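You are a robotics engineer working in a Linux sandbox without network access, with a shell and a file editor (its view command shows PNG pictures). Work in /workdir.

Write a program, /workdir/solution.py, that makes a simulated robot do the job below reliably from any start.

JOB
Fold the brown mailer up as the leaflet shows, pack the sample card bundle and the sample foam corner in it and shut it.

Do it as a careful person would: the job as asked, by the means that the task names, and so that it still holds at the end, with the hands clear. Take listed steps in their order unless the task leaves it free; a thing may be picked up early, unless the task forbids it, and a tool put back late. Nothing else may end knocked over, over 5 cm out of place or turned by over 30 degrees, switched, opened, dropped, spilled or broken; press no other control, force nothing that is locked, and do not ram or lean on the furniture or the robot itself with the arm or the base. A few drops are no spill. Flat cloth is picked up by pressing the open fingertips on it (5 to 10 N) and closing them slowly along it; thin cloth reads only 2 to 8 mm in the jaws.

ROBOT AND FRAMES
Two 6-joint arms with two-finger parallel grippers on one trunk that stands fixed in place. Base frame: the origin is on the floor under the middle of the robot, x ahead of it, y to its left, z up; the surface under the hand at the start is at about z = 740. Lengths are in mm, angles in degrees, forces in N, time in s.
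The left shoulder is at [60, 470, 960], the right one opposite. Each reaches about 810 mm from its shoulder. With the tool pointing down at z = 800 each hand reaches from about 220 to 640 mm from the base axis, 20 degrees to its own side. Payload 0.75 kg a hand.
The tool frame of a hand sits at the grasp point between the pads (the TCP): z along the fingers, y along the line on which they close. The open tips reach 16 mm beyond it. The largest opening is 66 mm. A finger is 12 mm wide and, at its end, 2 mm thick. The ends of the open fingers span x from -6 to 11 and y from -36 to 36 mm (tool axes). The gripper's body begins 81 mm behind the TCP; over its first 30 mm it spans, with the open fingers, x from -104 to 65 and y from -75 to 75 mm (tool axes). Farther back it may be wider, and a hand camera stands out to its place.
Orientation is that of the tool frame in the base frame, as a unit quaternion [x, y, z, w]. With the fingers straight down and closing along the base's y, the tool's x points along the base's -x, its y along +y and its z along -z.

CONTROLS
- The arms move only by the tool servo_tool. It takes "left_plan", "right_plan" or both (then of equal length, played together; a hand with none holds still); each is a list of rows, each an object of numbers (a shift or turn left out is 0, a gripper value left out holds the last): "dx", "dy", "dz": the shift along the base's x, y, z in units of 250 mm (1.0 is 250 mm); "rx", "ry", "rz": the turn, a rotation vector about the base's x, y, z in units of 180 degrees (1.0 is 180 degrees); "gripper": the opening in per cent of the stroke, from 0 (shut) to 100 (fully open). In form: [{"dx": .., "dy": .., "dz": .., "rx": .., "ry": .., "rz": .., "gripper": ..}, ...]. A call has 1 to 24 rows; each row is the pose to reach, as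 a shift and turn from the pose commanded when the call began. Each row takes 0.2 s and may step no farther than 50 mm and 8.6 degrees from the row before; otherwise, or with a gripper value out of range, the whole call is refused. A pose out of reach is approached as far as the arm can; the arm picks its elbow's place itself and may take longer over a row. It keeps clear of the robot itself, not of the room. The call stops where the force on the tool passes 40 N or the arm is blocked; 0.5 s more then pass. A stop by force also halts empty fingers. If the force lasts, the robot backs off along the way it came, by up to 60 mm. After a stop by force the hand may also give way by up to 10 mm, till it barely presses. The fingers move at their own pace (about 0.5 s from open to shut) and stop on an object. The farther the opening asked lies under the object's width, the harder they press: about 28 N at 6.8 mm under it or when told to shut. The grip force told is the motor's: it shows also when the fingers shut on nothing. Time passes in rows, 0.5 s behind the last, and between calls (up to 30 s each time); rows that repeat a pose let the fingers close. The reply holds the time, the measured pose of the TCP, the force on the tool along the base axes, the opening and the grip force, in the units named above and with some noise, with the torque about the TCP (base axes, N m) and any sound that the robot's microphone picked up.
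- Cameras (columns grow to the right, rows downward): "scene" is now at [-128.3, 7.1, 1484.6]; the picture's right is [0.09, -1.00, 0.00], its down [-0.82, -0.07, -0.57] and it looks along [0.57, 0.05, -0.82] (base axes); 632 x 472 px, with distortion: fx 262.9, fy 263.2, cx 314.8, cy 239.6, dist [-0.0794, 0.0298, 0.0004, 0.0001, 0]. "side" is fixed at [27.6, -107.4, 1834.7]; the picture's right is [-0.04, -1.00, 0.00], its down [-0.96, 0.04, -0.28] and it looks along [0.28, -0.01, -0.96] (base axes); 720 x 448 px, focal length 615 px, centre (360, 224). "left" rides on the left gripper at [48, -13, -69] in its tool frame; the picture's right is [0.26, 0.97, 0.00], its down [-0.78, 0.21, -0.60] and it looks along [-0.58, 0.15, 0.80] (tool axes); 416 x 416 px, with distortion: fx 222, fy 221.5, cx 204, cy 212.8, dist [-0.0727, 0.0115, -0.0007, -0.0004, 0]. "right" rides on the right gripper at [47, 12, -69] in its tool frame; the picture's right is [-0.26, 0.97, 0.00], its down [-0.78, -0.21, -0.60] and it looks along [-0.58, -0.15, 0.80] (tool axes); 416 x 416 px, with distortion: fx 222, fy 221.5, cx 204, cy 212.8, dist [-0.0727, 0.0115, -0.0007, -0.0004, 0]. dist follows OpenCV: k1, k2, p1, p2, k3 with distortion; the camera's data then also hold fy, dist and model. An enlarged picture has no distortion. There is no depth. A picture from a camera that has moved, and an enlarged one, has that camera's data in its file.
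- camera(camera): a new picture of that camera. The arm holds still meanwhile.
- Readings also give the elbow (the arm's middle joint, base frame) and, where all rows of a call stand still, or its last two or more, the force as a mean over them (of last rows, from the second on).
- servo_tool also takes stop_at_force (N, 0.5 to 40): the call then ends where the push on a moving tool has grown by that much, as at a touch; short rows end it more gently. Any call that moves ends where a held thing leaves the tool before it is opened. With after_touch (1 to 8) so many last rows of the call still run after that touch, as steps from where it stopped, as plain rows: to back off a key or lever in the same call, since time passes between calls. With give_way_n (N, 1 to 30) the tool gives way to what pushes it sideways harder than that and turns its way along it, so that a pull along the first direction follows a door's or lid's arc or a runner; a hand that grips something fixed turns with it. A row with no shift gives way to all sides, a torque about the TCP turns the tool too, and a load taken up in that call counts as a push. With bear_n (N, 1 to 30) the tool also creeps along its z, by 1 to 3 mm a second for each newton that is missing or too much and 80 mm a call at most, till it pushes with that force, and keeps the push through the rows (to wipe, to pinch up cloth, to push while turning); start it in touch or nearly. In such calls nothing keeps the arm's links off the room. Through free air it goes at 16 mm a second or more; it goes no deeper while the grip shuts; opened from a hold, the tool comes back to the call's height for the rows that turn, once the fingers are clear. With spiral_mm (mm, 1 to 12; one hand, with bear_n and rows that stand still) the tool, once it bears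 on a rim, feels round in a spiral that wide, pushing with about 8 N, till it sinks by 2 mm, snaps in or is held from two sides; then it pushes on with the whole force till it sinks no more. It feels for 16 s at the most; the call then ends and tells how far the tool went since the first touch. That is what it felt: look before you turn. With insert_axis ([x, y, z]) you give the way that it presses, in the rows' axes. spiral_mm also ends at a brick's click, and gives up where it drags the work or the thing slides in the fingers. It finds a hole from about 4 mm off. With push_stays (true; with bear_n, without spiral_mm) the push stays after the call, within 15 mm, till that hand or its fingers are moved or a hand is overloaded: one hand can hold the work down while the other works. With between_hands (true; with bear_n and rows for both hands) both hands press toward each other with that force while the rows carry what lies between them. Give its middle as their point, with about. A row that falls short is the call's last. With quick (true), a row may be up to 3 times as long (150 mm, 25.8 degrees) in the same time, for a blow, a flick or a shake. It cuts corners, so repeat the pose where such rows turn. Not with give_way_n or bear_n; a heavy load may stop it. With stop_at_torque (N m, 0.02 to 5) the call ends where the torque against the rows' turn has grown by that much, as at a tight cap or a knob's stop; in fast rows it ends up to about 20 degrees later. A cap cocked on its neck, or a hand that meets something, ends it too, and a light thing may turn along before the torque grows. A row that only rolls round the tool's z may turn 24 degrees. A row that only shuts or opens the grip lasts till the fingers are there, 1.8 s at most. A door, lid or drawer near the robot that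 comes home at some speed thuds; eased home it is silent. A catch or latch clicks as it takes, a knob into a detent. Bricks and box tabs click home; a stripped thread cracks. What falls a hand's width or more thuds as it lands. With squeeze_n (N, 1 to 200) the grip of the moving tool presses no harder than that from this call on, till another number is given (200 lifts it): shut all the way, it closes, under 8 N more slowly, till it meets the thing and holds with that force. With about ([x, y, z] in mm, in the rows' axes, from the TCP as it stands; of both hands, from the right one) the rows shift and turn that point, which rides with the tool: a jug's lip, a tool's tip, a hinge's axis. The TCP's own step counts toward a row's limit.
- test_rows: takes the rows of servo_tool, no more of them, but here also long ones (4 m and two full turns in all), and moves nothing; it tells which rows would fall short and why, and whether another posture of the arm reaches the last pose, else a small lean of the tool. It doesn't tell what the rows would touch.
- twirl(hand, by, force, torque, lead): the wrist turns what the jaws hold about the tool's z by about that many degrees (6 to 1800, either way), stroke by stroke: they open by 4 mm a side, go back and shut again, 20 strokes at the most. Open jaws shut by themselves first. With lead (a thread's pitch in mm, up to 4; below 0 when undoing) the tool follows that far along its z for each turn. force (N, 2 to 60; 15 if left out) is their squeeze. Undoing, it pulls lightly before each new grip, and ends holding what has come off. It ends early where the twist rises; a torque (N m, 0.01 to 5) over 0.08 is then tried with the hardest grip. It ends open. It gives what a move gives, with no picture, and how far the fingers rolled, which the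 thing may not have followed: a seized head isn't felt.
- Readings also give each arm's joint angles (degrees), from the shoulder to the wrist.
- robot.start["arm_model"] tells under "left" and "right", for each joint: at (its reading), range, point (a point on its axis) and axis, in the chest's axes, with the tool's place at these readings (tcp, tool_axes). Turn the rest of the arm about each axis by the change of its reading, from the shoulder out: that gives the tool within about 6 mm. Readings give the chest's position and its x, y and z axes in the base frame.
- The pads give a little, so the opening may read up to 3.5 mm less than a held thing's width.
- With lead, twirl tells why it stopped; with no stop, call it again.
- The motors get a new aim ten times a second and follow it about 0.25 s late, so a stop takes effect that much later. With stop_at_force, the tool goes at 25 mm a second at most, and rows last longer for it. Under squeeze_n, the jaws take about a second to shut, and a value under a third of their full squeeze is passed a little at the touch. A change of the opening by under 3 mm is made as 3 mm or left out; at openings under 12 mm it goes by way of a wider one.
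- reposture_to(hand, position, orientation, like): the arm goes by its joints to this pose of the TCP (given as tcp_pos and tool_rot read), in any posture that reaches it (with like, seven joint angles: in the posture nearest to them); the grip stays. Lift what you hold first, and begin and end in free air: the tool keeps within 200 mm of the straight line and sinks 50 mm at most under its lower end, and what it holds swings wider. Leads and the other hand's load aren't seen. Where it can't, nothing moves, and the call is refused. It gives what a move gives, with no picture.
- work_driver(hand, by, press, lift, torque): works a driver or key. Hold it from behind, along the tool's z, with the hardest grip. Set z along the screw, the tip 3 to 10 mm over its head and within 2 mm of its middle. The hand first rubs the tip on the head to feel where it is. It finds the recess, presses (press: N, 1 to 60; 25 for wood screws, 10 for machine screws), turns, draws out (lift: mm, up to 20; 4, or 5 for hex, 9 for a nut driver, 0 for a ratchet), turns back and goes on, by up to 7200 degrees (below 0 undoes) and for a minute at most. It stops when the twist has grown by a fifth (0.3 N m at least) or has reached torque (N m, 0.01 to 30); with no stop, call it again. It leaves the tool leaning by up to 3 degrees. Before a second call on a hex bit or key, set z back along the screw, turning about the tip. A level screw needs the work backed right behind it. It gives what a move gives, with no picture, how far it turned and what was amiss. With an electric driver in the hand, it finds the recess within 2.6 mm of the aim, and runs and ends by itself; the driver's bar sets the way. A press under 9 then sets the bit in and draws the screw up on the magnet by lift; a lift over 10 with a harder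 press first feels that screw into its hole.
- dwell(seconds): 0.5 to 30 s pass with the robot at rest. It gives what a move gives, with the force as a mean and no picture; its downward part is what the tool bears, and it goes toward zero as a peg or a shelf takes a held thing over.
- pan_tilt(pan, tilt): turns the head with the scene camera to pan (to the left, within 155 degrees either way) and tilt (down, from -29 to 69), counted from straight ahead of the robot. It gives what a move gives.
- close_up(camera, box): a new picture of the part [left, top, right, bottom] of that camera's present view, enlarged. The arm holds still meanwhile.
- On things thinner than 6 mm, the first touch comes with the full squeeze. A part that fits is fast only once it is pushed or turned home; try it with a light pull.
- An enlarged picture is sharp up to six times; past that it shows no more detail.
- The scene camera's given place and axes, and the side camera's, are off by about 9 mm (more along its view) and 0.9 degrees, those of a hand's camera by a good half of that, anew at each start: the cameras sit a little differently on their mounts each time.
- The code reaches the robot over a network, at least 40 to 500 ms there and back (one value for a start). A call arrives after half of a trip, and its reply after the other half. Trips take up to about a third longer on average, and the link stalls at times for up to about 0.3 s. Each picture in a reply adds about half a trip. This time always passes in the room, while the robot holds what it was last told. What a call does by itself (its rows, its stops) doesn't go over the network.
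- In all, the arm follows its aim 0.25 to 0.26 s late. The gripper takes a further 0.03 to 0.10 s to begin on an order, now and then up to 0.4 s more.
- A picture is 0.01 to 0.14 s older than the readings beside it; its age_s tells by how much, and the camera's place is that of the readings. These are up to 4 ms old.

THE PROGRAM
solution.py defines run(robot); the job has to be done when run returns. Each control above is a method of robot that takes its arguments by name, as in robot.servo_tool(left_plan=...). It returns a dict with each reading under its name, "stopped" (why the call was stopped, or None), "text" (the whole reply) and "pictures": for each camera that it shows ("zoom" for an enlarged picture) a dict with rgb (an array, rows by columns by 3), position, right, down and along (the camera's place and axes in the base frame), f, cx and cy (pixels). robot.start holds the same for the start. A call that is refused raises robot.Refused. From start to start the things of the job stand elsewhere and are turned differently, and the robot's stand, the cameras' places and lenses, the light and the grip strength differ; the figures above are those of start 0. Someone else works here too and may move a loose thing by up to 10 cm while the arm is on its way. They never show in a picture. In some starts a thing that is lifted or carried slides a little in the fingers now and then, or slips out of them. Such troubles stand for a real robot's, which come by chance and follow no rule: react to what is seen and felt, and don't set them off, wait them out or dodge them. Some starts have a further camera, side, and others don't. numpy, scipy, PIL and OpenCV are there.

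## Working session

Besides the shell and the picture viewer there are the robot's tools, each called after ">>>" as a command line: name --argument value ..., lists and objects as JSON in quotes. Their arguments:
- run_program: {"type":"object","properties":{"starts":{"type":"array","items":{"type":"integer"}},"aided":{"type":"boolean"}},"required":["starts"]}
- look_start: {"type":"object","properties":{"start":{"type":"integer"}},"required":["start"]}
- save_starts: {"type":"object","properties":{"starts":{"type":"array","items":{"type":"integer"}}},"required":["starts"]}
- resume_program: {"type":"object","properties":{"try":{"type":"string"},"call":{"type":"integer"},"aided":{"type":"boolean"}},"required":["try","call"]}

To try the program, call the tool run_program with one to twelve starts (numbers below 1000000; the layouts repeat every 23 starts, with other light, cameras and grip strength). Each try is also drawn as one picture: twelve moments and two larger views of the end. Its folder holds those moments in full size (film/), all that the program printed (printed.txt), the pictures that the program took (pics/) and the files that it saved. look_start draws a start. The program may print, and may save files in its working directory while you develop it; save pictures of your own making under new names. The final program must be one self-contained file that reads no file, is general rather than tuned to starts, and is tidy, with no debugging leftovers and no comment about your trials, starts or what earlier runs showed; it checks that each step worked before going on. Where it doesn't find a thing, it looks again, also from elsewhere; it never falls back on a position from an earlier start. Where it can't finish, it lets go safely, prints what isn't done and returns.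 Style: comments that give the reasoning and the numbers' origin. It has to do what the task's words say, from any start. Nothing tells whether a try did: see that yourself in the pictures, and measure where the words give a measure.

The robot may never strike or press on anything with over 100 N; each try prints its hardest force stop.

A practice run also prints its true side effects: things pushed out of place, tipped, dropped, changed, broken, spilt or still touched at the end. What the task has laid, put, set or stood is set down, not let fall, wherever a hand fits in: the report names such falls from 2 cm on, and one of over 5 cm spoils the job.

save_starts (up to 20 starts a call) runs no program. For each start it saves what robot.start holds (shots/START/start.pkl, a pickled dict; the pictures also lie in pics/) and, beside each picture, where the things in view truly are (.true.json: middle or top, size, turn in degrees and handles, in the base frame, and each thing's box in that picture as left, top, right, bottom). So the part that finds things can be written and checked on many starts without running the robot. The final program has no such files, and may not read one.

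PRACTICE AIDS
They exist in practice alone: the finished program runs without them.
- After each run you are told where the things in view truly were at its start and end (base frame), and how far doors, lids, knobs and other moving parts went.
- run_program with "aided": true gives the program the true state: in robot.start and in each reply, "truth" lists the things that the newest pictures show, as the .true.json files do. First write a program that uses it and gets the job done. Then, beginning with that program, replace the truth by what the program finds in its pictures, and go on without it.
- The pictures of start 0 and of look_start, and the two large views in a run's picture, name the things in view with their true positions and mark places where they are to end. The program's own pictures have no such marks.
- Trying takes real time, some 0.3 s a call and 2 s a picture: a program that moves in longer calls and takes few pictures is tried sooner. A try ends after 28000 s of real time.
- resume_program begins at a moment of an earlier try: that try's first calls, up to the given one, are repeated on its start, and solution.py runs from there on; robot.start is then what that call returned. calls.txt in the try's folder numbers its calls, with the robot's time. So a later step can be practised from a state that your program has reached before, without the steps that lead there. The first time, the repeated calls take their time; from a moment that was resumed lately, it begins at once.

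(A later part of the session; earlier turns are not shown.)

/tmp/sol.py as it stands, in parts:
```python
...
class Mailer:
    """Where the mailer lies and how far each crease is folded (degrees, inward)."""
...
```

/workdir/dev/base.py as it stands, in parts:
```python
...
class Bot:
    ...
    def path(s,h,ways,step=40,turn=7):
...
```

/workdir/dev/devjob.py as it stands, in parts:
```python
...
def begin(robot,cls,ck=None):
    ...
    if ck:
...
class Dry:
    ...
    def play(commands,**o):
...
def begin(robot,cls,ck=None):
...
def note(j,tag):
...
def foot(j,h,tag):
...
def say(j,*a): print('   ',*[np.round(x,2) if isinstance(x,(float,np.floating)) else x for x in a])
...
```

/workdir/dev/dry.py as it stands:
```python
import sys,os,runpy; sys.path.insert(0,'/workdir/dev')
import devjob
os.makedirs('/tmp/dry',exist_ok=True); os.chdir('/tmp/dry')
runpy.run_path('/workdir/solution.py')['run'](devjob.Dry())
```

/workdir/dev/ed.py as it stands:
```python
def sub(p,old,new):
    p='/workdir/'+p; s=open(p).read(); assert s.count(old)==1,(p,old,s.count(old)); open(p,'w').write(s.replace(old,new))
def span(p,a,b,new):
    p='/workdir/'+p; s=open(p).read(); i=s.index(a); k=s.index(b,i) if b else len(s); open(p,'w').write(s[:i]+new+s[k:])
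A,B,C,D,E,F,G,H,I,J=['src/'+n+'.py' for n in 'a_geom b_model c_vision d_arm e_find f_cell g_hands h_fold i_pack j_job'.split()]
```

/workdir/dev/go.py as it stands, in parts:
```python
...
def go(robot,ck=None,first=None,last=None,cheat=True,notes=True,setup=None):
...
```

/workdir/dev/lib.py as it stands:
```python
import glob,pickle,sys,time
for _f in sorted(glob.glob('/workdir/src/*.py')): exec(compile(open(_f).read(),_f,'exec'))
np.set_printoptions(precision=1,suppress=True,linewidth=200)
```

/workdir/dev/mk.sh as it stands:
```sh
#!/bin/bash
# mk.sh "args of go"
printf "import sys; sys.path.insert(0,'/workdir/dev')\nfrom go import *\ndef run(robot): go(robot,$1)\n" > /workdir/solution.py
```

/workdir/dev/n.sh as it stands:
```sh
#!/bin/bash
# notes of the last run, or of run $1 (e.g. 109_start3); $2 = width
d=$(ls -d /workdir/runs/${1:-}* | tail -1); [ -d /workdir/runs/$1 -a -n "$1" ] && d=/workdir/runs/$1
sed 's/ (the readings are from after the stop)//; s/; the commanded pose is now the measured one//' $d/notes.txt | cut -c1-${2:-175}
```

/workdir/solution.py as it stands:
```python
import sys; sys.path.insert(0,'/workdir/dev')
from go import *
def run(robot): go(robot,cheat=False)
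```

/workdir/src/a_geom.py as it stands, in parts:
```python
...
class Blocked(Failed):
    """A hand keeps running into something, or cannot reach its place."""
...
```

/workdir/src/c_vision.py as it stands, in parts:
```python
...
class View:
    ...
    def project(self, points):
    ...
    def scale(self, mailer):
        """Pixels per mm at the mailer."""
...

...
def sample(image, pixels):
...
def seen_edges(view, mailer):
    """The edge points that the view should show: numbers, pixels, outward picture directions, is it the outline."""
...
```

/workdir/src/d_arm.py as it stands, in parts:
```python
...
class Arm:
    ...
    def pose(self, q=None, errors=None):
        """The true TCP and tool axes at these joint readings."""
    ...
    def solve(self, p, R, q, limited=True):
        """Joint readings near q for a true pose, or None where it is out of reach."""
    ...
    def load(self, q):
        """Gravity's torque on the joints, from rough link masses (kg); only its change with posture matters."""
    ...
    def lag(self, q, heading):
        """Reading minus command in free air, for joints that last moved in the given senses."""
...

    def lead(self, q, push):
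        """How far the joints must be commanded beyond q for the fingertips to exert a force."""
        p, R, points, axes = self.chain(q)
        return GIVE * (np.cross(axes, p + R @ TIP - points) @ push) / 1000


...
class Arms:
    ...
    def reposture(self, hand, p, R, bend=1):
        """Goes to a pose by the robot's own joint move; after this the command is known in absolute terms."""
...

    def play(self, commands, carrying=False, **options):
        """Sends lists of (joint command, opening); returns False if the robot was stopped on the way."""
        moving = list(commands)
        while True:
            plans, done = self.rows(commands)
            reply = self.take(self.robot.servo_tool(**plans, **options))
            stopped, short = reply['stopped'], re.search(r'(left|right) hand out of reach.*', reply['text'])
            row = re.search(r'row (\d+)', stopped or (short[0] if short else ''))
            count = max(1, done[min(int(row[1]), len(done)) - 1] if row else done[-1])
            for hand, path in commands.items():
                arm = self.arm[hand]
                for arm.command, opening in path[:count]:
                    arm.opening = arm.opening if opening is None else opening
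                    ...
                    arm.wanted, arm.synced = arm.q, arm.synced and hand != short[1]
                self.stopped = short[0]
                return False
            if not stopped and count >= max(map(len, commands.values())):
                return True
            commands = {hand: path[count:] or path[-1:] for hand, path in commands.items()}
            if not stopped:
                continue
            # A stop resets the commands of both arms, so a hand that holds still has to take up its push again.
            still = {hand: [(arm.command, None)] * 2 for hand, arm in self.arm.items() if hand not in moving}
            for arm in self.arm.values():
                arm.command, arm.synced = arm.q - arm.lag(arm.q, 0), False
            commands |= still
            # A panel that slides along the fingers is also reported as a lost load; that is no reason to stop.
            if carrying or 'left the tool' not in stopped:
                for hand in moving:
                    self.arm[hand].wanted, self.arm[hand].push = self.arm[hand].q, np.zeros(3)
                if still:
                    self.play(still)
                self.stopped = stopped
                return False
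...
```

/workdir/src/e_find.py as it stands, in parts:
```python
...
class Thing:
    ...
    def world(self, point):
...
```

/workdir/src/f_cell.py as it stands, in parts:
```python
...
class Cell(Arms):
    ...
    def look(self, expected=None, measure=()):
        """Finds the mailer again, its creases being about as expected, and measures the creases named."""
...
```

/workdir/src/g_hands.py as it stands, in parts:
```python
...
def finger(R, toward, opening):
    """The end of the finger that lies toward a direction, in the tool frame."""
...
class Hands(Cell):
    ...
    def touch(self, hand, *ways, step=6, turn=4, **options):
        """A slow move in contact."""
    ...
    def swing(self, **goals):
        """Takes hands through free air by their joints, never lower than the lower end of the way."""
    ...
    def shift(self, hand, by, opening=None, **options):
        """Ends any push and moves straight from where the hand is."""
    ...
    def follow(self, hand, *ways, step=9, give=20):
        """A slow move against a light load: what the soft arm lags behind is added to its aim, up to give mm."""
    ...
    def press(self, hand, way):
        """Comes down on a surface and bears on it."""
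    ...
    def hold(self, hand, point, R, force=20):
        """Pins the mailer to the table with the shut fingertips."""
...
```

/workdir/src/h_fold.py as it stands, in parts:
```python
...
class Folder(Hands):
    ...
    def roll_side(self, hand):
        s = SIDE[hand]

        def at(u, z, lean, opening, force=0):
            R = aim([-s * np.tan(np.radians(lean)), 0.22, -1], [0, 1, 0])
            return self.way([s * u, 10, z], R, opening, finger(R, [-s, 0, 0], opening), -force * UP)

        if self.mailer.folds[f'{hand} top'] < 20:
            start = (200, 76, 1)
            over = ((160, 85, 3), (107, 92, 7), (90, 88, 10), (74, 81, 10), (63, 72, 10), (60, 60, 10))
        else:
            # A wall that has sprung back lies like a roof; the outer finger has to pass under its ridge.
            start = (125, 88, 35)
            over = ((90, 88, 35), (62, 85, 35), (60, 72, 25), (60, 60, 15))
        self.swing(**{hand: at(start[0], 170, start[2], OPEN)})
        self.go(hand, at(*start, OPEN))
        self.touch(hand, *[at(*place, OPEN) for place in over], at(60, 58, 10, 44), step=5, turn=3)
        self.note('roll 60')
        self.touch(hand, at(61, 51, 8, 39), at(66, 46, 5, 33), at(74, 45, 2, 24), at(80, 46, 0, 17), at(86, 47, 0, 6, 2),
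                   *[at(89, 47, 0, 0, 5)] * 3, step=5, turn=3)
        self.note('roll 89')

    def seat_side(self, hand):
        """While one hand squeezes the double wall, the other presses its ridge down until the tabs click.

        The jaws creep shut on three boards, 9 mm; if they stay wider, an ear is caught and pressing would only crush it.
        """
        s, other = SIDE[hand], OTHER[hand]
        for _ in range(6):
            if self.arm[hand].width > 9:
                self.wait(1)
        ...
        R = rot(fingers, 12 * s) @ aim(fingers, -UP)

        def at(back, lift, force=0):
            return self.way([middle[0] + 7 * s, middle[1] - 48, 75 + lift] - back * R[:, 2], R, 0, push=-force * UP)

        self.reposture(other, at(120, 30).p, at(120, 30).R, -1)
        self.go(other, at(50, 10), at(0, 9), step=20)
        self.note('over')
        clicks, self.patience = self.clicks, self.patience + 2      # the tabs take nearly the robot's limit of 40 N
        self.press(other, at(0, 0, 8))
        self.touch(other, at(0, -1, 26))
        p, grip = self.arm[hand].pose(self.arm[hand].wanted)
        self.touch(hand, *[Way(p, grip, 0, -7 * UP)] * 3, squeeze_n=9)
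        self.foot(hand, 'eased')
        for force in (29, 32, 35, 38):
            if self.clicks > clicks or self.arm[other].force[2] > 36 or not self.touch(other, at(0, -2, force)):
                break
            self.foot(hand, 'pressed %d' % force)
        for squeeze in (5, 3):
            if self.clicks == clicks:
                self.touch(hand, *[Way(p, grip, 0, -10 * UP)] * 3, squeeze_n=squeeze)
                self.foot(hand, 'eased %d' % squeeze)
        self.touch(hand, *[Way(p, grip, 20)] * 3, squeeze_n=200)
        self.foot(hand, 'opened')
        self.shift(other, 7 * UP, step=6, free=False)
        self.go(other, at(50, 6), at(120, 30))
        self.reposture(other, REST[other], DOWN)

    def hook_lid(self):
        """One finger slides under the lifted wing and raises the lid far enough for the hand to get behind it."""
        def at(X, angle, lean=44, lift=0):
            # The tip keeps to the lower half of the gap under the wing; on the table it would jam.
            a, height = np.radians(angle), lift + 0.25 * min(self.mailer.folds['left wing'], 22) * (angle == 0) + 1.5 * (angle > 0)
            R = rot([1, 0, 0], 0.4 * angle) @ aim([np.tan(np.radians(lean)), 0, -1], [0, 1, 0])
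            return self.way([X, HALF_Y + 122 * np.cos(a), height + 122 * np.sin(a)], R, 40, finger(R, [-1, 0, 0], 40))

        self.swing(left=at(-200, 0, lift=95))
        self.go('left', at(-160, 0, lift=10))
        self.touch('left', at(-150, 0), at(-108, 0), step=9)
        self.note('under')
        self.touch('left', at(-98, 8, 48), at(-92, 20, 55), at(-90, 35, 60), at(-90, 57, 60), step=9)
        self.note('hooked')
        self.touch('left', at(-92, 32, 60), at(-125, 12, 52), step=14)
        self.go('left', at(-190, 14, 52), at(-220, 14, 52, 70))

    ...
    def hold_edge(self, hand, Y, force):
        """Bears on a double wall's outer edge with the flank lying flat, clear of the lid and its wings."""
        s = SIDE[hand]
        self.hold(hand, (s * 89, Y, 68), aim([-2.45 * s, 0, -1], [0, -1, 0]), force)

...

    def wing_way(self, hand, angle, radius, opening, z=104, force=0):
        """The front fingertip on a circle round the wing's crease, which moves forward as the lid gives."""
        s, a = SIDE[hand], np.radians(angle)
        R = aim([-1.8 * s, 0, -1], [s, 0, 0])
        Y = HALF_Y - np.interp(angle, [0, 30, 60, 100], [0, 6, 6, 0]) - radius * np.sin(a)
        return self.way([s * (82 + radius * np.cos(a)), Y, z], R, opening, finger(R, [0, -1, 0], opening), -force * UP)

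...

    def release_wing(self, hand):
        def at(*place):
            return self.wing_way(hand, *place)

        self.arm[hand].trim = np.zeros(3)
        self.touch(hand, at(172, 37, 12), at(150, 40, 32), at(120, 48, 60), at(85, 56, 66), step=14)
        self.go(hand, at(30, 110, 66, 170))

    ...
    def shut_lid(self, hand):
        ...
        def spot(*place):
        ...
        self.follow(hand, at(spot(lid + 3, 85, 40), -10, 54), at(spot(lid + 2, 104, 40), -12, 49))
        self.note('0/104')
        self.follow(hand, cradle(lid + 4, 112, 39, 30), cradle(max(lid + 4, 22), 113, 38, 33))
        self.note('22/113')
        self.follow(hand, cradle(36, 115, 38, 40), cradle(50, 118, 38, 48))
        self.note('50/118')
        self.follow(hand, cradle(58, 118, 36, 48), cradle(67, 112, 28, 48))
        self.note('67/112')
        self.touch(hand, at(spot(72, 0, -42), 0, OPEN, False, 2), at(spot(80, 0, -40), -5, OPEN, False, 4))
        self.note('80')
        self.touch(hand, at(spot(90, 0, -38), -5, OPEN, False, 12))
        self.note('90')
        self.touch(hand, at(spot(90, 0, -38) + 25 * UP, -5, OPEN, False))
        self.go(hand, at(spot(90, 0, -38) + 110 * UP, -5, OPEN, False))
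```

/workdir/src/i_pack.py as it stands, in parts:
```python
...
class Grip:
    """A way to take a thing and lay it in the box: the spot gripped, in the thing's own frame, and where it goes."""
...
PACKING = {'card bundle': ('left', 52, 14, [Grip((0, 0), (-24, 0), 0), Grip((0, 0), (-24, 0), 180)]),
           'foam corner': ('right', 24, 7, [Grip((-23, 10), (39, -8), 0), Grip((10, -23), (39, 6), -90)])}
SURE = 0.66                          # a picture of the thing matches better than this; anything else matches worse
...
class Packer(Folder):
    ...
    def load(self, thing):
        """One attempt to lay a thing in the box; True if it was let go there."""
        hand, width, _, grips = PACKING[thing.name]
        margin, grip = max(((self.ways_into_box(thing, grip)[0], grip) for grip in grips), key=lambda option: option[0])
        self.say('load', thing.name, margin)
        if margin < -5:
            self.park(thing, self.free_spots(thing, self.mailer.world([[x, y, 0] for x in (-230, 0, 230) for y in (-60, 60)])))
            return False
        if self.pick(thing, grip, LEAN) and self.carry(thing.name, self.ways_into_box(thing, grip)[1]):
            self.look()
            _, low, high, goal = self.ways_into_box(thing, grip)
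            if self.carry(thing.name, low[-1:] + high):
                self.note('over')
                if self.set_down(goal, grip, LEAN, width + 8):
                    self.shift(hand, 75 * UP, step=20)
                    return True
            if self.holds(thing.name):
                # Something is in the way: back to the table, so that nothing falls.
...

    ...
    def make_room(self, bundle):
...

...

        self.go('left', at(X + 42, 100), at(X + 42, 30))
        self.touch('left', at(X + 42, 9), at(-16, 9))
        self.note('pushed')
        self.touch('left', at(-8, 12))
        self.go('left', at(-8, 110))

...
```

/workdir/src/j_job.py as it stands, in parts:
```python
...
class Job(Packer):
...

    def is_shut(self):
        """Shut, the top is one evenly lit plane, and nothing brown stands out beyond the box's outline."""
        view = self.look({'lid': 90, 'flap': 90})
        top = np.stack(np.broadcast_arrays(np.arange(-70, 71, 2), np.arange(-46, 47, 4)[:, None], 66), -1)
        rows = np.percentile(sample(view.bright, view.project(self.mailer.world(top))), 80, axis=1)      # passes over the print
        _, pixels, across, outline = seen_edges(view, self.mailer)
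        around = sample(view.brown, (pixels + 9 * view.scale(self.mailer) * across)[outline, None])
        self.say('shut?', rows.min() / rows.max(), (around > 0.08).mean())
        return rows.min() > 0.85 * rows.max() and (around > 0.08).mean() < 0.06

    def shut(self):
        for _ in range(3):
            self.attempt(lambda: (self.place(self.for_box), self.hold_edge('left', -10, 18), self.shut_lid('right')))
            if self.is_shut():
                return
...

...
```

```bash
cd /workdir/dev; cat > /tmp/e1.py <<'E'
from ed import *
span(H,"        if self.mailer.folds[f'{hand} top'] < 20:\n            start","    def seat_side",'''        if self.mailer.folds[f'{hand} top'] < 20:
            start, over = (200, 76, 1), ((160, 85, 3), (107, 92, 7), (90, 88, 15), (74, 81, 24))
        else:
            # A wall that has sprung back lies like a roof; the outer finger has to pass under its ridge.
            start, over = (125, 88, 35), ((90, 88, 35), (70, 84, 32))
        self.swing(**{hand: at(200, 170, 1, OPEN)})
        self.go(hand, at(*start, OPEN))
        # The outer finger stands the outer wall upright first, or the inner wall would come down on top of an ear.
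        self.touch(hand, *[at(*place, OPEN) for place in over], at(62, 75, 25, OPEN), at(61, 74, 25, 52), at(60, 74, 25, 41), step=5, turn=3)
        self.note('roll 74')
        self.touch(hand, at(60, 62, 15, 39), at(61, 51, 8, 37), step=5, turn=3)
        self.note('roll 61')
        self.touch(hand, at(66, 46, 5, 32), at(74, 45, 2, 24), at(80, 46, 0, 17), at(86, 47, 0, 6, 2),
                   *[at(89, 47, 0, 0, 5)] * 3, step=5, turn=3)
        self.note('roll 89')

''')
span(H,"        clicks, self.patience = self.clicks","    def hook_lid",'''        self.press(other, at(0, 0, 8))
        self.touch(other, at(0, -1, 22))
        # The squeeze holds the wall and the ears by friction, so it is eased as the tabs go down.
        p, grip = self.arm[hand].pose(self.arm[hand].wanted)
        for squeeze in (9, 5, 3):
            self.touch(hand, *[Way(p, grip, 0, -7 * UP)] * 3, squeeze_n=squeeze)
            self.foot(hand, 'eased %d' % squeeze)
        self.touch(hand, *[Way(p, grip, 20)] * 3, squeeze_n=200)
        self.foot(hand, 'opened')
        for force in (24, 26, 28):
            self.touch(other, at(0, -2, force))
            self.foot(hand, 'pressed %d' % force)
        self.shift(other, 7 * UP, step=6, free=False)
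        self.go(other, at(50, 6), at(120, 30))
        self.reposture(other, REST[other], DOWN)

''')
# wings
span(H,"    def wing_way","    def release_wing",'''    def wing_way(self, hand, angle, radius, opening):
        """The front fingertip on a circle round the wing's crease, which moves forward as the lid gives.

        While it pushes forward it keeps low, near the lid's hinge, or the lid would fold instead of the wing.
        """
        s, a = SIDE[hand], np.radians(angle)
        R = aim([-1.8 * s, 0, -1], [s, 0, 0])
        Y = HALF_Y - np.interp(angle, [0, 30, 60, 100], [0, 6, 6, 0]) - radius * np.sin(a)
        return self.way([s * (82 + radius * np.cos(a)), Y, np.interp(angle, [60, 110], [89, 104])], R, opening, finger(R, [0, -1, 0], opening))

    def pinch_wing(self, hand):
        """One finger sweeps the wing round while the other stays behind the lid; then they pinch the two flat."""
        def at(*place):
            return self.wing_way(hand, *place)

        self.swing(**{hand: self.way([SIDE[hand] * 210, 79, 200], at(0, 0, 0).R, 0)})
        self.go(hand, at(-20, 75, 0), at(-28, 40, 0))
        self.follow(hand, at(0, 36, 0), at(25, 36, 22), at(45, 36, 36))
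        self.note('45')
        self.follow(hand, at(65, 37, 48), at(85, 38, 54))
        self.note('85')
        self.follow(hand, at(108, 38, 54), at(132, 38, 48))
        self.note('132')
        self.arm[hand].trim = self.arm[hand].trim / 2
        self.touch(hand, at(155, 37, 26), *[at(175, 37, 0)] * 3, step=9)
        self.shift(hand, 0 * UP, free=False)
        self.note('pinched')
        if self.arm[hand].width < 3:                 # two boards read 6 mm
            raise Blocked(f'the {hand} wing has slipped off the finger')

''')
sub(H,"self.swing(**{hand: self.way([SIDE[hand] * 210, 79, 200], at(0, 0, 0).R, 0)})","self.swing(**{hand: at(-10, 130, 0, 110)})")
sub(H,"def wing_way(self, hand, angle, radius, opening):","def wing_way(self, hand, angle, radius, opening, lift=0):")
sub(H,"Y, np.interp(angle, [60, 110], [89, 104])], R, opening, finger(R, [0, -1, 0], opening))","Y, lift + np.interp(angle, [60, 110], [89, 104])], R, opening,\n                        finger(R, [0, -1, 0], opening))")
sub(H,"self.go(hand, at(-20, 75, 0), at(-28, 40, 0))","self.go(hand, at(-20, 75, 0, 40), at(-28, 40, 0))")
sub(H,"self.go(hand, at(30, 110, 66, 170))","self.go(hand, at(30, 110, 66, 80))")
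sub(H,"at(120, 48, 60), at(85, 56, 66), step=14)","at(120, 48, 60), at(85, 56, 66, 8), step=14)")
sub(H,"self.hold(hand, (s * 89, Y, 68), aim([-2.45 * s, 0, -1], [0, -1, 0]), force)","self.hold(hand, (s * 87, Y, 69), aim([-3.7 * s, 0, -1], [0, -1, 0]), force)")
span(H,"        self.touch(hand, at(spot(72, 0, -42)",None,'''        # The jaws open only little by little, so that the lid cannot spring up and let the flap out again.
        self.touch(hand, at(spot(72, 0, -44), 3, 50, False, 2), at(spot(80, 0, -40), -5, 56, False, 4))
        self.note('80')
        self.touch(hand, at(spot(90, 0, -38), -5, OPEN, False, 14))
        self.note('90')
        # The other hand leaves first, outward, while this one keeps the box down.
        self.shift(OTHER[hand], [SIDE[hand] * -8, 0, 4], step=4, free=False)
        self.shift(OTHER[hand], [SIDE[hand] * -50, 0, 25], step=15)
        self.note('left')
        self.touch(hand, at(spot(90, 0, -38) + 25 * UP, -5, OPEN, False))
        self.go(hand, at(spot(90, 0, -38) + 110 * UP, -5, OPEN, False))
''')
sub(I,"Grip((-23, 10), (39, -8), 0), Grip((10, -23), (39, 6), -90)","Grip((-23, 10), (33, -7), 0), Grip((10, -23), (33, 6), -90)")
sub(I,"at(X + 42, 9), at(-16, 9))","at(X + 42, 9), at(-12, 9))")
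sub(I,"self.touch('left', at(-8, 12))\n        self.go('left', at(-8, 110))","self.touch('left', at(-4, 12))\n        self.go('left', at(-4, 110))")
sub(I,"goal, grip, LEAN, width + 8)","goal, grip, LEAN, width + 7)")
span(J,"    def is_shut","    def shut(self)",'''    def is_shut(self):
        """Shut, the top is one evenly lit brown plane right up to the front wall, and nothing brown stands out round it.

        The flap of a lid that is 6 mm ajar shows as a strip half as bright as the top.
        """
        view = self.look({'lid': 90, 'flap': 90})
        top = view.project(self.mailer.world(np.stack(np.broadcast_arrays(np.arange(-70, 71, 2), np.arange(-51, 47, 2)[:, None], 66), -1)))
        rows = np.percentile(sample(view.bright, top), 80, axis=1)      # passes over the print
        _, pixels, across, outline = seen_edges(view, self.mailer)
        around = sample(view.brown, (pixels + 9 * view.scale(self.mailer) * across)[outline, None])
        self.say('shut?', rows.min() / rows.max(), (around > 0.08).mean(), np.median(sample(view.brown, top)))
        return rows.min() > 0.8 * rows.max() and (around > 0.08).mean() < 0.06 and np.median(sample(view.brown, top)) > 0.08

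''')
E
python3 /tmp/e1.py 2>&1 || PYTHONPATH=. python3 /tmp/e1.py; cd ..; cat >> dev/go.py <<'E'
def pick_ck(robot,cks):
    """Chooses among checkpoints 'try:ck' the one whose joint readings fit robot.start."""
    def dist(c):
        r=pickle.load(open('/workdir/runs/%s/ck_%s.pkl'%tuple(c.split(':')),'rb'))['reply']
        return sum(np.abs(np.array(r[h+'_joint angles'])-robot.start[h+'_joint angles']).sum() for h in HANDS)+abs(r['time']-robot.start['time'])/10
    return min(cks,key=dist)
def multi(robot,jobs,**k):
    c=pick_ck(robot,list(jobs)); print('ck',c); return go(robot,c,*jobs[c],cheat=False,**k)
E
cat > dev/mm.sh <<'E'
#!/bin/bash
# mm.sh "{'try:ck':(first,last),...}" [more args]
printf "import sys; sys.path.insert(0,'/workdir/dev')\nfrom go import *\ndef run(robot): multi(robot,$1)\n" > /workdir/solution.py
E
chmod +x dev/mm.sh; dev/mk.sh "cheat=False"; ST=2 PAN=body python3 dev/dry.py 2>&1 | tail -40
```

```text
Traceback (most recent call last):
  File "/tmp/e1.py", line 1, in <module>
    from ed import *
ModuleNotFoundError: No module named 'ed'
   ! seat_side:216 go:36 arms=15(f-/d405);
   ! act:139 seat_side:217 l q5=0;
== right
   ! raise_side:153 touch:40 l cam:left wing=-1;
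   ! roll_side:173 touch:40 l cam:left wing=-1;
   ! roll_side:175 touch:40 l cam:left wing=-1; arms=14(rail/rail); l cam:lid=3;
   ! roll_side:177 touch:40 arms=8(rail/rail); l cam:lid=0; l cam:left wing=-1;
   ! shift:69 go:36 arms=8(rail/rail);
   ! shift:69 go:36 arms=16(rail/rail);
   ! act:139 seat_side:200 r q5=0;
   ! seat_side:201 go:36 arms=8(rail/rail);
   ! seat_side:204 touch:40 arms=9(rail/rail);
   ! seat_side:208 touch:40 arms=9(rail/rail); l cam:lid=1; l cam:left wing=-1;
   ! seat_side:213 touch:40 arms=9(rail/rail);
   ! shift:69 go:36 arms=8(rail/rail);
   ! seat_side:216 go:36 arms=15(d405/f+);
   ! act:139 seat_side:217 r q5=1;
   ! shift:69 go:36 l cam:lid=1; l cam:left wing=-1;
   ! shift:69 go:36 l cam:lid=5; l cam:left wing=3;
== left
    load card bundle 8.32
    load foam corner 12.44
== packed
   ! follow:96 touch:40 r rail:right wing=4; r cam:right wing=-0;
   ! pinch_wing:407 touch:40 r rail:right wing=1; r cam:right wing=0;
   ! rest:75 swing:58 r rail:right wing=4; r cam:right wing=-0;
   ! follow:96 touch:40 l cam:left wing=3;
   ! pinch_wing:407 touch:40 l rail:left wing=2; l cam:left wing=0;
   ! shift:69 go:36 l rail:left wing=2; l cam:left wing=1;
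   ! rest:75 swing:58 l rail:left wing=5; l cam:left wing=1;
== wings
   ! follow:96 touch:40 r cam:flap=-0;
   ! follow:96 touch:40 r cam:flap=2; r rail:flap=6;
   ! follow:96 touch:40 r rail:flap=-1;
   ! shut_lid:473 touch:40 r rail:flap=-1; r wrist:flap=2;
   ! shut_lid:475 touch:40 r rail:flap=-1; r wrist:flap=4;
   ! shut_lid:481 touch:40 r rail:flap=-1;
   ! shut_lid:482 go:36 r rail:flap=5;
== shut
DONE
```

```bash
cd /workdir; cat > dev/t67.py <<'E'
import sys,os; sys.path.insert(0,'/workdir/dev')
from go import *
import devjob
os.chdir('/tmp/dry')
for x in (380,400,425):
  for h in HANDS:
    j=begin(devjob.Dry(),Job,'/workdir/runs/110_start11/ck_ears.pkl'); j.note=lambda t:0; j.foot=lambda *a:0
    j.mailer=Mailer(x,10,-88,j.mailer.folds|{h+' top':39,h+' outer':50,h+' inner':71})
    qs=[]; play=j.play
    def p(c,**o): qs.extend(q for q,_ in c[h]); return play(c,**o)
    j.play=p
    try: j.roll_side(h); Q=np.degrees(qs); print(x,h,'ok',Q.min(0).round(),Q.max(0).round(),np.abs(np.diff(Q,axis=0)).max(0).round())
    except Failed as e: print(x,h,e,np.degrees(qs[-1]).round() if qs else '')
print(np.degrees(j.arm['right'].limits).round().tolist())
E
python3 dev/t67.py; dev/n.sh 110_start9 220 | awk '/CK ears/{f=1} f' | grep -n "SHORT\|STOP\|eased\|pressed\|opened\|over\|FAILED" | head -20;  dev/n.sh 110_start6 220 | tail -12
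```

```text
380 left the left arm does not reach [378. 185. 842.] [  41.    5.  111.  -12.   55. -133.]
380 right the right arm does not reach [ 391. -165.  842.] [  38.   10.  105.   -6.   57. -140.]
400 left the left arm does not reach [398. 185. 842.] [  39.    8.  107.  -12.   55. -135.]
400 right the right arm does not reach [ 411. -165.  842.] [  37.   12.  101.   -5.   58. -142.]
425 left the left arm does not reach [423. 185. 842.] [  36.   11.  102.  -11.   56. -138.]
425 right the right arm does not reach [ 436. -165.  842.] [  34.   16.   96.   -5.   59. -145.]
[[-175.0, 175.0], [-104.0, 70.0], [2.0, 178.0], [-175.0, 175.0], [-105.0, 126.0], [-175.0, 175.0]]
14:  over l[93,-34,83] w0 F[-2,-1,0] r[88,14,51] w8 F[1,1,15] | back=91 flap=0 front=81 rbe=90 ri=122 ro=90 rt=58 [385,-11,-87,0]  c[-331, 150, 8] yaw-122 t0 f[367, -158, 8] yaw-106 t0
15:  eased l[93,-31,74] w0.0 F[0,-1,30] r[89,13,49] w8.8 F[-2,2,13] g11 | 90.1 66.3 113.6 foot u86.9 z2.0 b82 f82 [385,-11,-88,0]
16:  pressed 29 l[93,-32,73] w0.0 F[-1,0,35] r[88,14,49] w8.8 F[-1,3,12] g11 | 90.1 69.7 110.4 foot u86.9 z1.6 b82 f82 [385,-11,-88,0]
17:  pressed 32 l[94,-35,72] w0.0 F[1,0,35] r[89,14,48] w8.8 F[-3,3,11] g11 | 90.2 74.1 106.1 foot u86.9 z1.1 b82 f82 [386,-11,-88,0]
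18:  pressed 35 l[93,-33,74] w0.0 F[1,1,2] r[88,13,48] w8.8 F[1,0,2] g11 | 90.0 72.2 108.0 foot u87.0 z1.4 b83 f83 [386,-11,-88,0]
19:  pressed 38 l[92,-33,73] w0.0 F[5,4,6] r[87,13,48] w8.8 F[-1,0,1] g11 | 90.3 71.4 108.6 foot u86.8 z1.4 b83 f83 [386,-11,-88,0]
20:  eased 5 l[92,-33,73] w0.0 F[5,2,6] r[87,13,48] w9.1 F[-2,0,2] g7 | 90.4 71.4 108.7 foot u86.9 z1.4 b83 f83 [386,-11,-88,0]
21:  eased 3 l[92,-33,73] w0.0 F[5,3,4] r[87,13,48] w9.1 F[-1,0,2] g5 | 90.4 71.4 108.6 foot u86.8 z1.4 b83 f83 [386,-11,-88,0]
22:  opened l[92,-33,73] w0.0 F[1,2,8] r[81,21,63] w20.3 F[1,-1,-2] g1 | 90.4 71.6 107.4 foot u85.6 z1.4 b83 f83 [385,-10,-88,0]
23:    SHORT rm can: row 8 (row 8: the arm would meet the other arm; short by 9.0 mm and 1.0 degrees)
48:FAILED the right wall is not locked
  clamped l[-91,19,19] w2 F[-3,-4,30] | back=92 lbe=89 lfe=90 lw=12 lid=-13 rbe=88 [389,13,-87,0] 
  roll 60 l[-91,20,19] w2 F[-1,-2,30] r[81,13,59] w44 F[3,-2,6] | back=92 lbe=89 lfe=90 lw=12 rbe=89 ri=99 ro=84 rt=12 [389,13,-87,0] 
  roll 89 l[-91,20,19] w2 F[-2,-1,26] r[87,14,49] w14 F[-2,3,10] | back=92 lbe=89 lfe=90 lw=12 rbe=90 rfe=90 ri=131 ro=90 rt=27 [389,13,-87,0] 
  over l[97,-36,82] w0 F[-1,-1,1] r[91,12,45] w8 F[0,2,10] | back=90 lfe=90 rbe=90 ri=121 ro=90 rt=58 [389,12,-88,1]  c[-434, -11, 8] yaw-119 t0 f[369, 25, 8] yaw-61 t0
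  eased l[97,-35,74] w0.0 F[2,0,36] r[91,12,45] w9.0 F[-4,5,6] g10 | 90.2 75.8 104.4 foot u86.8 z0.9 b83 f83 [389,12,-88,0]
  pressed 29 l[97,-35,73] w0.0 F[1,0,33] r[91,12,44] w9.0 F[-3,5,6] g9 | 90.2 79.7 100.6 foot u86.9 z0.5 b83 f83 [390,12,-88,0]
  pressed 32 l[97,-36,72] w0.0 F[2,-1,40] r[91,12,43] w9.0 F[-3,5,6] g10 | 89.9 83.3 97.0 foot u86.8 z0.1 b87 f88 [391,13,-88,0]
  eased 5 l[97,-35,73] w0.0 F[0,0,0] r[91,12,43] w9.4 F[-1,1,8] g7 | 89.9 83.3 97.0 foot u86.8 z0.1 b87 f88 [390,12,-88,0]
  eased 3 l[97,-35,73] w0.0 F[1,0,1] r[92,11,43] w9.4 F[0,0,2] g4 | 89.6 83.3 97.0 foot u86.8 z0.1 b87 f88 [390,12,-89,0]
  opened l[97,-35,73] w0.0 F[0,0,0] r[80,22,64] w20.3 F[0,0,-1] g0 | 89.6 82.2 97.1 foot u85.7 z0.3 b87 f88 [392,19,-87,0]
    SHORT rm can: row 3 (row 3: the arm would meet the other arm; short by 10.0 mm and 1.0 degrees)
    SHORT rm can: row 7 (row 7: the arm would meet the other arm; short by 5.0 mm and 0.0 degrees)
```

```bash
cd /workdir; cat > dev/t68.py <<'E'
import sys,os; sys.path.insert(0,'/workdir/dev')
from go import *
import devjob
os.chdir('/tmp/dry')
for st in (11,3,9):
  j=begin(devjob.Dry(),Job,'/workdir/runs/110_start%d/ck_ears.pkl'%st)
  for x in (380,410):
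    j.mailer=Mailer(x,10,-90)
    for h in ('right',):
      s=SIDE[h]
      for u,z,lean in ((74,81,24),(60,74,25),(125,88,35),(90,88,35),(70,84,32)):
        out=''
        for fw in (0.22,0.12,0.0):
            R = aim([-s * np.tan(np.radians(lean)), fw, -1], [0, 1, 0]); w=j.way([s*u,10,z],R,66,finger(R,[-s,0,0],66))
            a=j.arm[h]; q=a.solve(w.p,w.R,np.radians([38,10,105,-6,57,-140]),limited=False); out+=str(np.degrees(q[2:]).round().astype(int).tolist())+' '
        print(st,x,h,u,z,lean,out)
E
python3 dev/t68.py
```

```text
11 380 right 74 81 24 [106, 22, 26, -151] [102, 27, 32, -157] [98, 31, 41, -161] 
11 380 right 60 74 25 [104, 24, 25, -151] [101, 29, 31, -157] [96, 33, 40, -162] 
11 380 right 125 88 35 [119, 70, 24, -204] [115, 63, 30, -198] [111, 57, 38, -194] 
11 380 right 90 88 35 [113, 65, 23, -195] [110, 59, 29, -191] [106, 55, 37, -188] 
11 380 right 70 84 32 [109, 50, 22, -178] [106, 48, 29, -178] [102, 47, 37, -177] 
11 410 right 74 81 24 [100, 23, 29, -154] [96, 27, 36, -158] [91, 30, 45, -162] 
11 410 right 60 74 25 [98, 24, 28, -154] [95, 28, 35, -159] [89, 31, 44, -162] 
11 410 right 125 88 35 [113, 64, 27, -199] [109, 58, 33, -195] [105, 54, 41, -191] 
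11 410 right 90 88 35 [108, 59, 26, -191] [104, 55, 32, -188] [100, 52, 40, -186] 
11 410 right 70 84 32 [103, 47, 25, -176] [100, 46, 32, -176] [95, 45, 41, -176] 
3 380 right 74 81 24 [107, 21, 21, -149] [104, 26, 28, -155] [99, 30, 36, -159] 
3 380 right 60 74 25 [105, 23, 20, -150] [102, 28, 27, -156] [98, 31, 35, -160] 
3 380 right 125 88 35 [120, 70, 20, -203] [117, 63, 26, -197] [113, 57, 34, -193] 
3 380 right 90 88 35 [115, 65, 18, -194] [112, 59, 25, -190] [108, 55, 32, -186] 
3 380 right 70 84 32 [111, 50, 17, -177] [108, 48, 24, -177] [103, 47, 32, -176] 
3 410 right 74 81 24 [102, 22, 24, -152] [98, 26, 31, -156] [93, 29, 40, -160] 
3 410 right 60 74 25 [100, 23, 23, -152] [96, 27, 30, -157] [91, 30, 39, -160] 
3 410 right 125 88 35 [114, 64, 23, -199] [111, 58, 29, -194] [106, 53, 37, -190] 
3 410 right 90 88 35 [109, 59, 21, -190] [106, 55, 28, -187] [101, 51, 36, -184] 
3 410 right 70 84 32 [105, 46, 20, -175] [102, 45, 27, -175] [97, 44, 36, -175] 
9 380 right 74 81 24 [106, 20, 25, -154] [103, 25, 32, -160] [98, 29, 40, -164] 
9 380 right 60 74 25 [104, 22, 24, -154] [101, 27, 30, -160] [96, 30, 39, -164] 
9 380 right 125 88 35 [119, 69, 24, -208] [116, 62, 30, -201] [112, 55, 38, -197] 
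9 380 right 90 88 35 [114, 64, 22, -199] [111, 58, 29, -194] [107, 53, 37, -191] 
9 380 right 70 84 32 [109, 49, 21, -182] [106, 47, 28, -181] [102, 45, 36, -180] 
9 410 right 74 81 24 [100, 21, 28, -156] [97, 25, 35, -161] [92, 28, 44, -164] 
9 410 right 60 74 25 [99, 22, 27, -156] [95, 26, 34, -161] [90, 29, 43, -164] 
9 410 right 125 88 35 [113, 63, 27, -203] [110, 57, 33, -198] [105, 52, 41, -194] 
9 410 right 90 88 35 [108, 58, 25, -195] [105, 54, 32, -191] [100, 50, 40, -188] 
9 410 right 70 84 32 [104, 45, 24, -180] [100, 44, 31, -179] [96, 43, 40, -179] 
```

```bash
cd /workdir/dev; cat > /tmp/e1.py <<'E'
from ed import *
sub(H,"start, over = (125, 88, 35), ((90, 88, 35), (70, 84, 32))","start, over = (105, 82, 24), ((88, 77, 25), (74, 76, 25))")
sub(D,'''    def play(self, commands, carrying=False, **options):
        """Sends lists of (joint command, opening); returns False if the robot was stopped on the way."""
        moving = list(commands)
        while True:
''','''    def reset(self, moving):
        """An overload resets the commands of both arms; returns what makes a still hand take up its push again."""
        still = {hand: [(arm.command, None)] * 2 for hand, arm in self.arm.items() if hand not in moving}
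        for arm in self.arm.values():
            arm.command, arm.synced = arm.q - arm.lag(arm.q, 0), False
        return still

    def play(self, commands, carrying=False, **options):
        """Sends lists of (joint command, opening); returns False if the robot was stopped on the way."""
        moving = list(commands)
        if any(arm.push_lost() for arm in self.arm.values()):
            self.say('PUSH LOST', self.reply['text'][-150:])
            commands = commands | self.reset(moving)
        while True:
''')
span(D,"            # A stop resets the commands of both arms","            commands |= still","            still = self.reset(moving)\n")
sub(D,'''    def lead(self, q, push):''','''    def push_lost(self):
        """The robot may end a hard push without a word: the hand is still in its place, but reads next to no force."""
        hard = np.linalg.norm(self.push) > 18
        return hard and self.force @ -self.push < 0.3 * self.push @ self.push and np.linalg.norm(self.pose()[0] - self.pose(self.wanted)[0]) < 12

    def lead(self, q, push):''')
E
PYTHONPATH=. python3 /tmp/e1.py; cd ..; python3 dev/t67.py; grep -n "def play" -A48 src/d_arm.py | tail -32
```

```text
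380 left ok [  18.  -15.   90.  -17.   20. -157.] [ 54.  35. 127.  25.  68.  13.] [ 1.  5.  2. 16.  9. 13.]
380 right ok [  16.  -15.   84.  -10.   25. -163.] [ 52.  39. 127.  30.  69.   9.] [ 1.  5.  2. 14.  8. 12.]
400 left ok [  18.  -15.   86.  -16.   22. -158.] [ 53.  37. 127.  25.  68.  13.] [ 1.  5.  2. 15.  8. 12.]
400 right ok [  15.  -15.   81.  -10.   27. -164.] [ 51.  41. 127.  30.  69.   9.] [ 1.  4.  2. 13.  8. 11.]
425 left ok [  18.  -15.   81.  -15.   25. -160.] [ 50.  40. 127.  24.  68.  13.] [ 1.  4.  2. 13.  8. 11.]
425 right ok [  15.  -15.   75.   -9.   30. -165.] [ 48.  43. 127.  29.  69.   9.] [ 1.  4.  2. 12.  7.  9.]
[[-175.0, 175.0], [-104.0, 70.0], [2.0, 178.0], [-175.0, 175.0], [-105.0, 126.0], [-175.0, 175.0]]
205-            if short and not stopped:
206-                # The robot ends a call at a row that it cannot reach, and its command is then a little off ours.
207-                self.say('SHORT', short[0][50:])
208-                for hand in moving:
209-                    arm = self.arm[hand]
210-                    arm.wanted, arm.synced = arm.q, arm.synced and hand != short[1]
211-                self.stopped = short[0]
212-                return False
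213-            if not stopped and count >= max(map(len, commands.values())):
214-                return True
215-            commands = {hand: path[count:] or path[-1:] for hand, path in commands.items()}
216-            if not stopped:
217-                continue
218-            still = self.reset(moving)
219-            commands |= still
220-            # A panel that slides along the fingers is also reported as a lost load; that is no reason to stop.
221-            if carrying or 'left the tool' not in stopped:
222-                for hand in moving:
223-                    self.arm[hand].wanted, self.arm[hand].push = self.arm[hand].q, np.zeros(3)
224-                if still:
225-                    self.play(still)
226-                self.stopped = stopped
227-                return False
228-
229-    def move(self, ways, step=40, turn=7, free=True, steady=False, **options):
230-        """Moves hands through lists of Ways, in rows of step mm and turn degrees; free says that nothing is touched."""
231-        commands, ends = {}, {}
232-        for hand, way in ways.items():
233-            arm, commands[hand] = self.arm[hand], []
234-            q, heading, push, run = arm.wanted, arm.heading, arm.push, np.zeros(6)
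235-            last, goal = arm.pose(q), q + arm.lead(q, push)
236-            for point in way:
```

```bash
cd /workdir; for s in 3 13 11 9 0 1 7; do echo $s $(grep "^CK" runs/110_start$s/notes.txt | tr '\n' ' '); done; dev/mm.sh "{'110_start3:ears':('right','shut'),'110_start13:ears':('right','shut'),'110_start11:ears':('right','shut'),'110_start9:ears':('right','shut'),'110_start0:packed':('wings','shut'),'110_start7:packed':('wings','shut')}"
```

```text
3 CK cal 50 CK space 73 CK back 189 CK front 295 CK ears 402
13 CK cal 50 CK space 73 CK back 177 CK front 273 CK ears 380
11 CK cal 50 CK space 91 CK back 187 CK front 265 CK ears 373
9 CK cal 50 CK space 72 CK back 194 CK front 309 CK ears 416
0 CK cal 50 CK space 72 CK back 210 CK front 292 CK ears 400 CK right 492 CK left 553 CK packed 623 CK wings 795
1 CK cal 50 CK space 87 CK back 177 CK front 247 CK ears 354 CK right 484 CK left 543 CK packed 611 CK wings 738 CK shut 807
7 CK cal 50 CK space 94 CK back 196 CK front 277 CK ears 384 CK right 474 CK left 532 CK packed 598 CK wings 749 CK shut 799
```

>>> resume_program --try "110_start3" --call 402 --aided true

```text
start 3: the program ran to its end; ended at 1292 s after 362 calls; force stops 0; side effects: none; picture: runs/111_start3/film.png
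truly, at the start (base frame, mm): brown mailer middle [372.0, 7.0, 741.0], turned -53.0 degrees; sample card bundle middle [593.0, 298.0, 748.0], turned -44.0 degrees; brown mailer inside top [375.0, 9.0, 743.0], turned -53.0 degrees; sample foam corner middle [356.0, -371.0, 748.0], turned -116.0 degrees; brown mailer right front ear middle [372.0, -137.0, 741.0], turned to -0.0 degrees (shut 90.0, open 0.0); brown mailer front wall middle [302.0, -46.0, 741.0], turned to 0.0 degrees (shut 90.0, open 0.0); brown mailer right outer wall middle [448.0, -93.0, 741.0], turned to -0.0 degrees (shut 90.0, open 0.0); brown mailer right wall top middle [469.0, -120.0, 741.0], turned to 0.0 degrees (shut 90.0, open 0.0); brown mailer right inner wall middle [489.0, -148.0, 741.0], turned to 0.0 degrees (shut 90.0, open 0.0); brown mailer left front ear middle [234.0, 46.0, 741.0], turned to -0.0 degrees (shut 90.0, open 0.0); brown mailer right back ear middle [511.0, -32.0, 741.0], turned to 0.0 degrees (shut 90.0, open 0.0); brown mailer back wall middle [442.0, 60.0, 741.0], turned to -0.0 degrees (shut 90.0, open 0.0); brown mailer left outer wall middle [297.0, 107.0, 741.0], turned to -0.0 degrees (shut 90.0, open 0.0); brown mailer left wall top middle [276.0, 135.0, 741.0], turned to 0.0 degrees (shut 90.0, open 0.0)
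truly, at the end (base frame, mm): brown mailer middle [351.0, 6.0, 741.0], turned -93.0 degrees; sample card bundle middle [356.0, 44.0, 751.0], turned -94.0 degrees; brown mailer inside top [355.0, 6.0, 743.0], turned -93.0 degrees; sample foam corner middle [341.0, -28.0, 751.0], turned -93.0 degrees; brown mailer left wall top middle [356.0, 96.0, 804.0], turned to 93.8 degrees (shut 90.0, open 0.0); brown mailer right wall top middle [346.0, -84.0, 804.0], turned to 94.0 degrees (shut 90.0, open 0.0); brown mailer left front ear middle [324.0, 98.0, 772.0], turned to 89.5 degrees (shut 90.0, open 0.0); brown mailer left outer wall middle [356.0, 100.0, 773.0], turned to 89.6 degrees (shut 90.0, open 0.0); brown mailer left inner wall middle [356.0, 93.0, 773.0], turned to 85.6 degrees (shut 90.0, open 0.0); brown mailer right outer wall middle [346.0, -87.0, 773.0], turned to 89.6 degrees (shut 90.0, open 0.0); brown mailer left back ear middle [387.0, 95.0, 771.0], turned to 89.5 degrees (shut 90.0, open 0.0); brown mailer right front ear middle [315.0, -82.0, 772.0], turned to 89.5 degrees (shut 90.0, open 0.0); brown mailer left lid wing middle [356.0, 83.0, 780.0], turned to 103.2 degrees (shut 90.0, open 0.0); brown mailer right inner wall middle [347.0, -80.0, 773.0], turned to 85.3 degrees (shut 90.0, open 0.0); brown mailer right back ear middle [377.0, -85.0, 771.0], turned to 89.5 degrees (shut 90.0, open 0.0); brown mailer right lid wing middle [348.0, -74.0, 779.0], turned to 94.8 degrees (shut 90.0, open 0.0)
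truly, parts that move: brown mailer right front ear turns from 90 (shut) to 0 (open) degrees: -0 at the start, -73.3 to 171.3 on the way, 89.5 at the end; brown mailer front wall turns from 90 (shut) to 0 (open) degrees: 0 at the start, 0 to 160.5 on the way, 89.3 at the end; brown mailer right outer wall turns from 90 (shut) to 0 (open) degrees: -0 at the start, -0.4 to 90.5 on the way, 89.6 at the end; brown mailer right wall top turns from 90 (shut) to 0 (open) degrees: 0 at the start, -2.8 to 95 on the way, 94 at the end; brown mailer right inner wall turns from 90 (shut) to 0 (open) degrees: 0 at the start, -0.7 to 130.6 on the way, 85.3 at the end; brown mailer left front ear turns from 90 (shut) to 0 (open) degrees: -0 at the start, -73.3 to 171.1 on the way, 89.5 at the end; brown mailer right back ear turns from 90 (shut) to 0 (open) degrees: 0 at the start, -4.7 to 154.5 on the way, 89.5 at the end; brown mailer back wall turns from 90 (shut) to 0 (open) degrees: -0 at the start, -0.1 to 124 on the way, 90 at the end
ck 110_start3:ears
DONE
```

>>> resume_program --try "110_start0" --call 623 --aided true

```text
start 0: the program ran to its end; ended at 1212 s after 124 calls; force stops 1, the hardest at 40 N; side effects: none; picture: runs/112_start0/film.png
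truly, at the start (base frame, mm): brown mailer middle [289.0, -76.0, 741.0], turned -112.0 degrees; sample card bundle middle [326.0, 258.0, 748.0], turned 141.0 degrees; brown mailer inside top [293.0, -77.0, 743.0], turned -112.0 degrees; sample foam corner middle [416.0, -374.0, 748.0], turned 79.0 degrees; brown mailer left wall top middle [348.0, 72.0, 741.0], turned to 0.0 degrees (shut 90.0, open 0.0); brown mailer left outer wall middle [335.0, 40.0, 741.0], turned to -0.0 degrees (shut 90.0, open 0.0); brown mailer left inner wall middle [361.0, 104.0, 741.0], turned to 0.0 degrees (shut 90.0, open 0.0); brown mailer left back ear middle [412.0, -2.0, 741.0], turned to 0.0 degrees (shut 90.0, open 0.0); brown mailer left front ear middle [251.0, 63.0, 741.0], turned to -0.0 degrees (shut 90.0, open 0.0); brown mailer back wall middle [371.0, -109.0, 741.0], turned to -0.0 degrees (shut 90.0, open 0.0); brown mailer front wall middle [207.0, -43.0, 741.0], turned to 0.0 degrees (shut 90.0, open 0.0); brown mailer left lid wing middle [490.0, -44.0, 741.0], turned to 0.0 degrees (shut 90.0, open 0.0); brown mailer right back ear middle [326.0, -215.0, 741.0], turned to 0.0 degrees (shut 90.0, open 0.0); brown mailer right lid wing middle [412.0, -239.0, 741.0], turned to 0.0 degrees (shut 90.0, open 0.0); brown mailer lid middle [451.0, -141.0, 741.0], turned to -0.0 degrees (shut 90.0, open 0.0); brown mailer right outer wall middle [242.0, -192.0, 741.0], turned to -0.0 degrees (shut 90.0, open 0.0)
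truly, at the end (base frame, mm): brown mailer middle [350.0, 14.0, 741.0], turned -94.0 degrees; sample card bundle middle [354.0, 53.0, 751.0], turned -97.0 degrees; brown mailer inside top [354.0, 13.0, 743.0], turned -94.0 degrees; sample foam corner middle [339.0, -30.0, 751.0], turned -105.0 degrees; brown mailer left wall top middle [356.0, 104.0, 804.0], turned to 93.7 degrees (shut 90.0, open 0.0); brown mailer left front ear middle [325.0, 106.0, 772.0], turned to 89.5 degrees (shut 90.0, open 0.0); brown mailer left outer wall middle [357.0, 107.0, 773.0], turned to 89.6 degrees (shut 90.0, open 0.0); brown mailer right wall top middle [344.0, -76.0, 804.0], turned to 93.6 degrees (shut 90.0, open 0.0); brown mailer left inner wall middle [356.0, 100.0, 773.0], turned to 85.6 degrees (shut 90.0, open 0.0); brown mailer left lid wing middle [356.0, 90.0, 780.0], turned to 103.3 degrees (shut 90.0, open 0.0); brown mailer left back ear middle [387.0, 101.0, 771.0], turned to 89.5 degrees (shut 90.0, open 0.0); mailer leaflet middle [656.0, -430.0, 873.0], turned -90.0 degrees; brown mailer right outer wall middle [344.0, -80.0, 773.0], turned to 89.6 degrees (shut 90.0, open 0.0); brown mailer right front ear middle [312.0, -74.0, 772.0], turned to 89.5 degrees (shut 90.0, open 0.0); brown mailer right inner wall middle [344.0, -73.0, 773.0], turned to 85.7 degrees (shut 90.0, open 0.0); brown mailer right back ear middle [375.0, -78.0, 771.0], turned to 89.5 degrees (shut 90.0, open 0.0)
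truly, parts that move: brown mailer left wall top turns from 90 (shut) to 0 (open) degrees: 0 at the start, -5.2 to 95.1 on the way, 93.7 at the end; brown mailer left outer wall turns from 90 (shut) to 0 (open) degrees: -0 at the start, -0 to 90.5 on the way, 89.6 at the end; brown mailer left inner wall turns from 90 (shut) to 0 (open) degrees: 0 at the start, 0 to 136.1 on the way, 85.6 at the end; brown mailer left back ear turns from 90 (shut) to 0 (open) degrees: 0 at the start, -1.8 to 155.2 on the way, 89.5 at the end; brown mailer left front ear turns from 90 (shut) to 0 (open) degrees: -0 at the start, -58.3 to 165.1 on the way, 89.5 at the end; brown mailer back wall turns from 90 (shut) to 0 (open) degrees: -0 at the start, -0.7 to 128.2 on the way, 89.2 at the end; brown mailer front wall turns from 90 (shut) to 0 (open) degrees: 0 at the start, 0 to 156.3 on the way, 89.2 at the end; brown mailer left lid wing turns from 90 (shut) to 0 (open) degrees: 0 at the start, 0 to 172 on the way, 103.3 at the end
ck 110_start0:packed
DONE
```

```bash
ls /workdir/runs | tail -3
```

```text
110_start9
111_start3
112_start0
```

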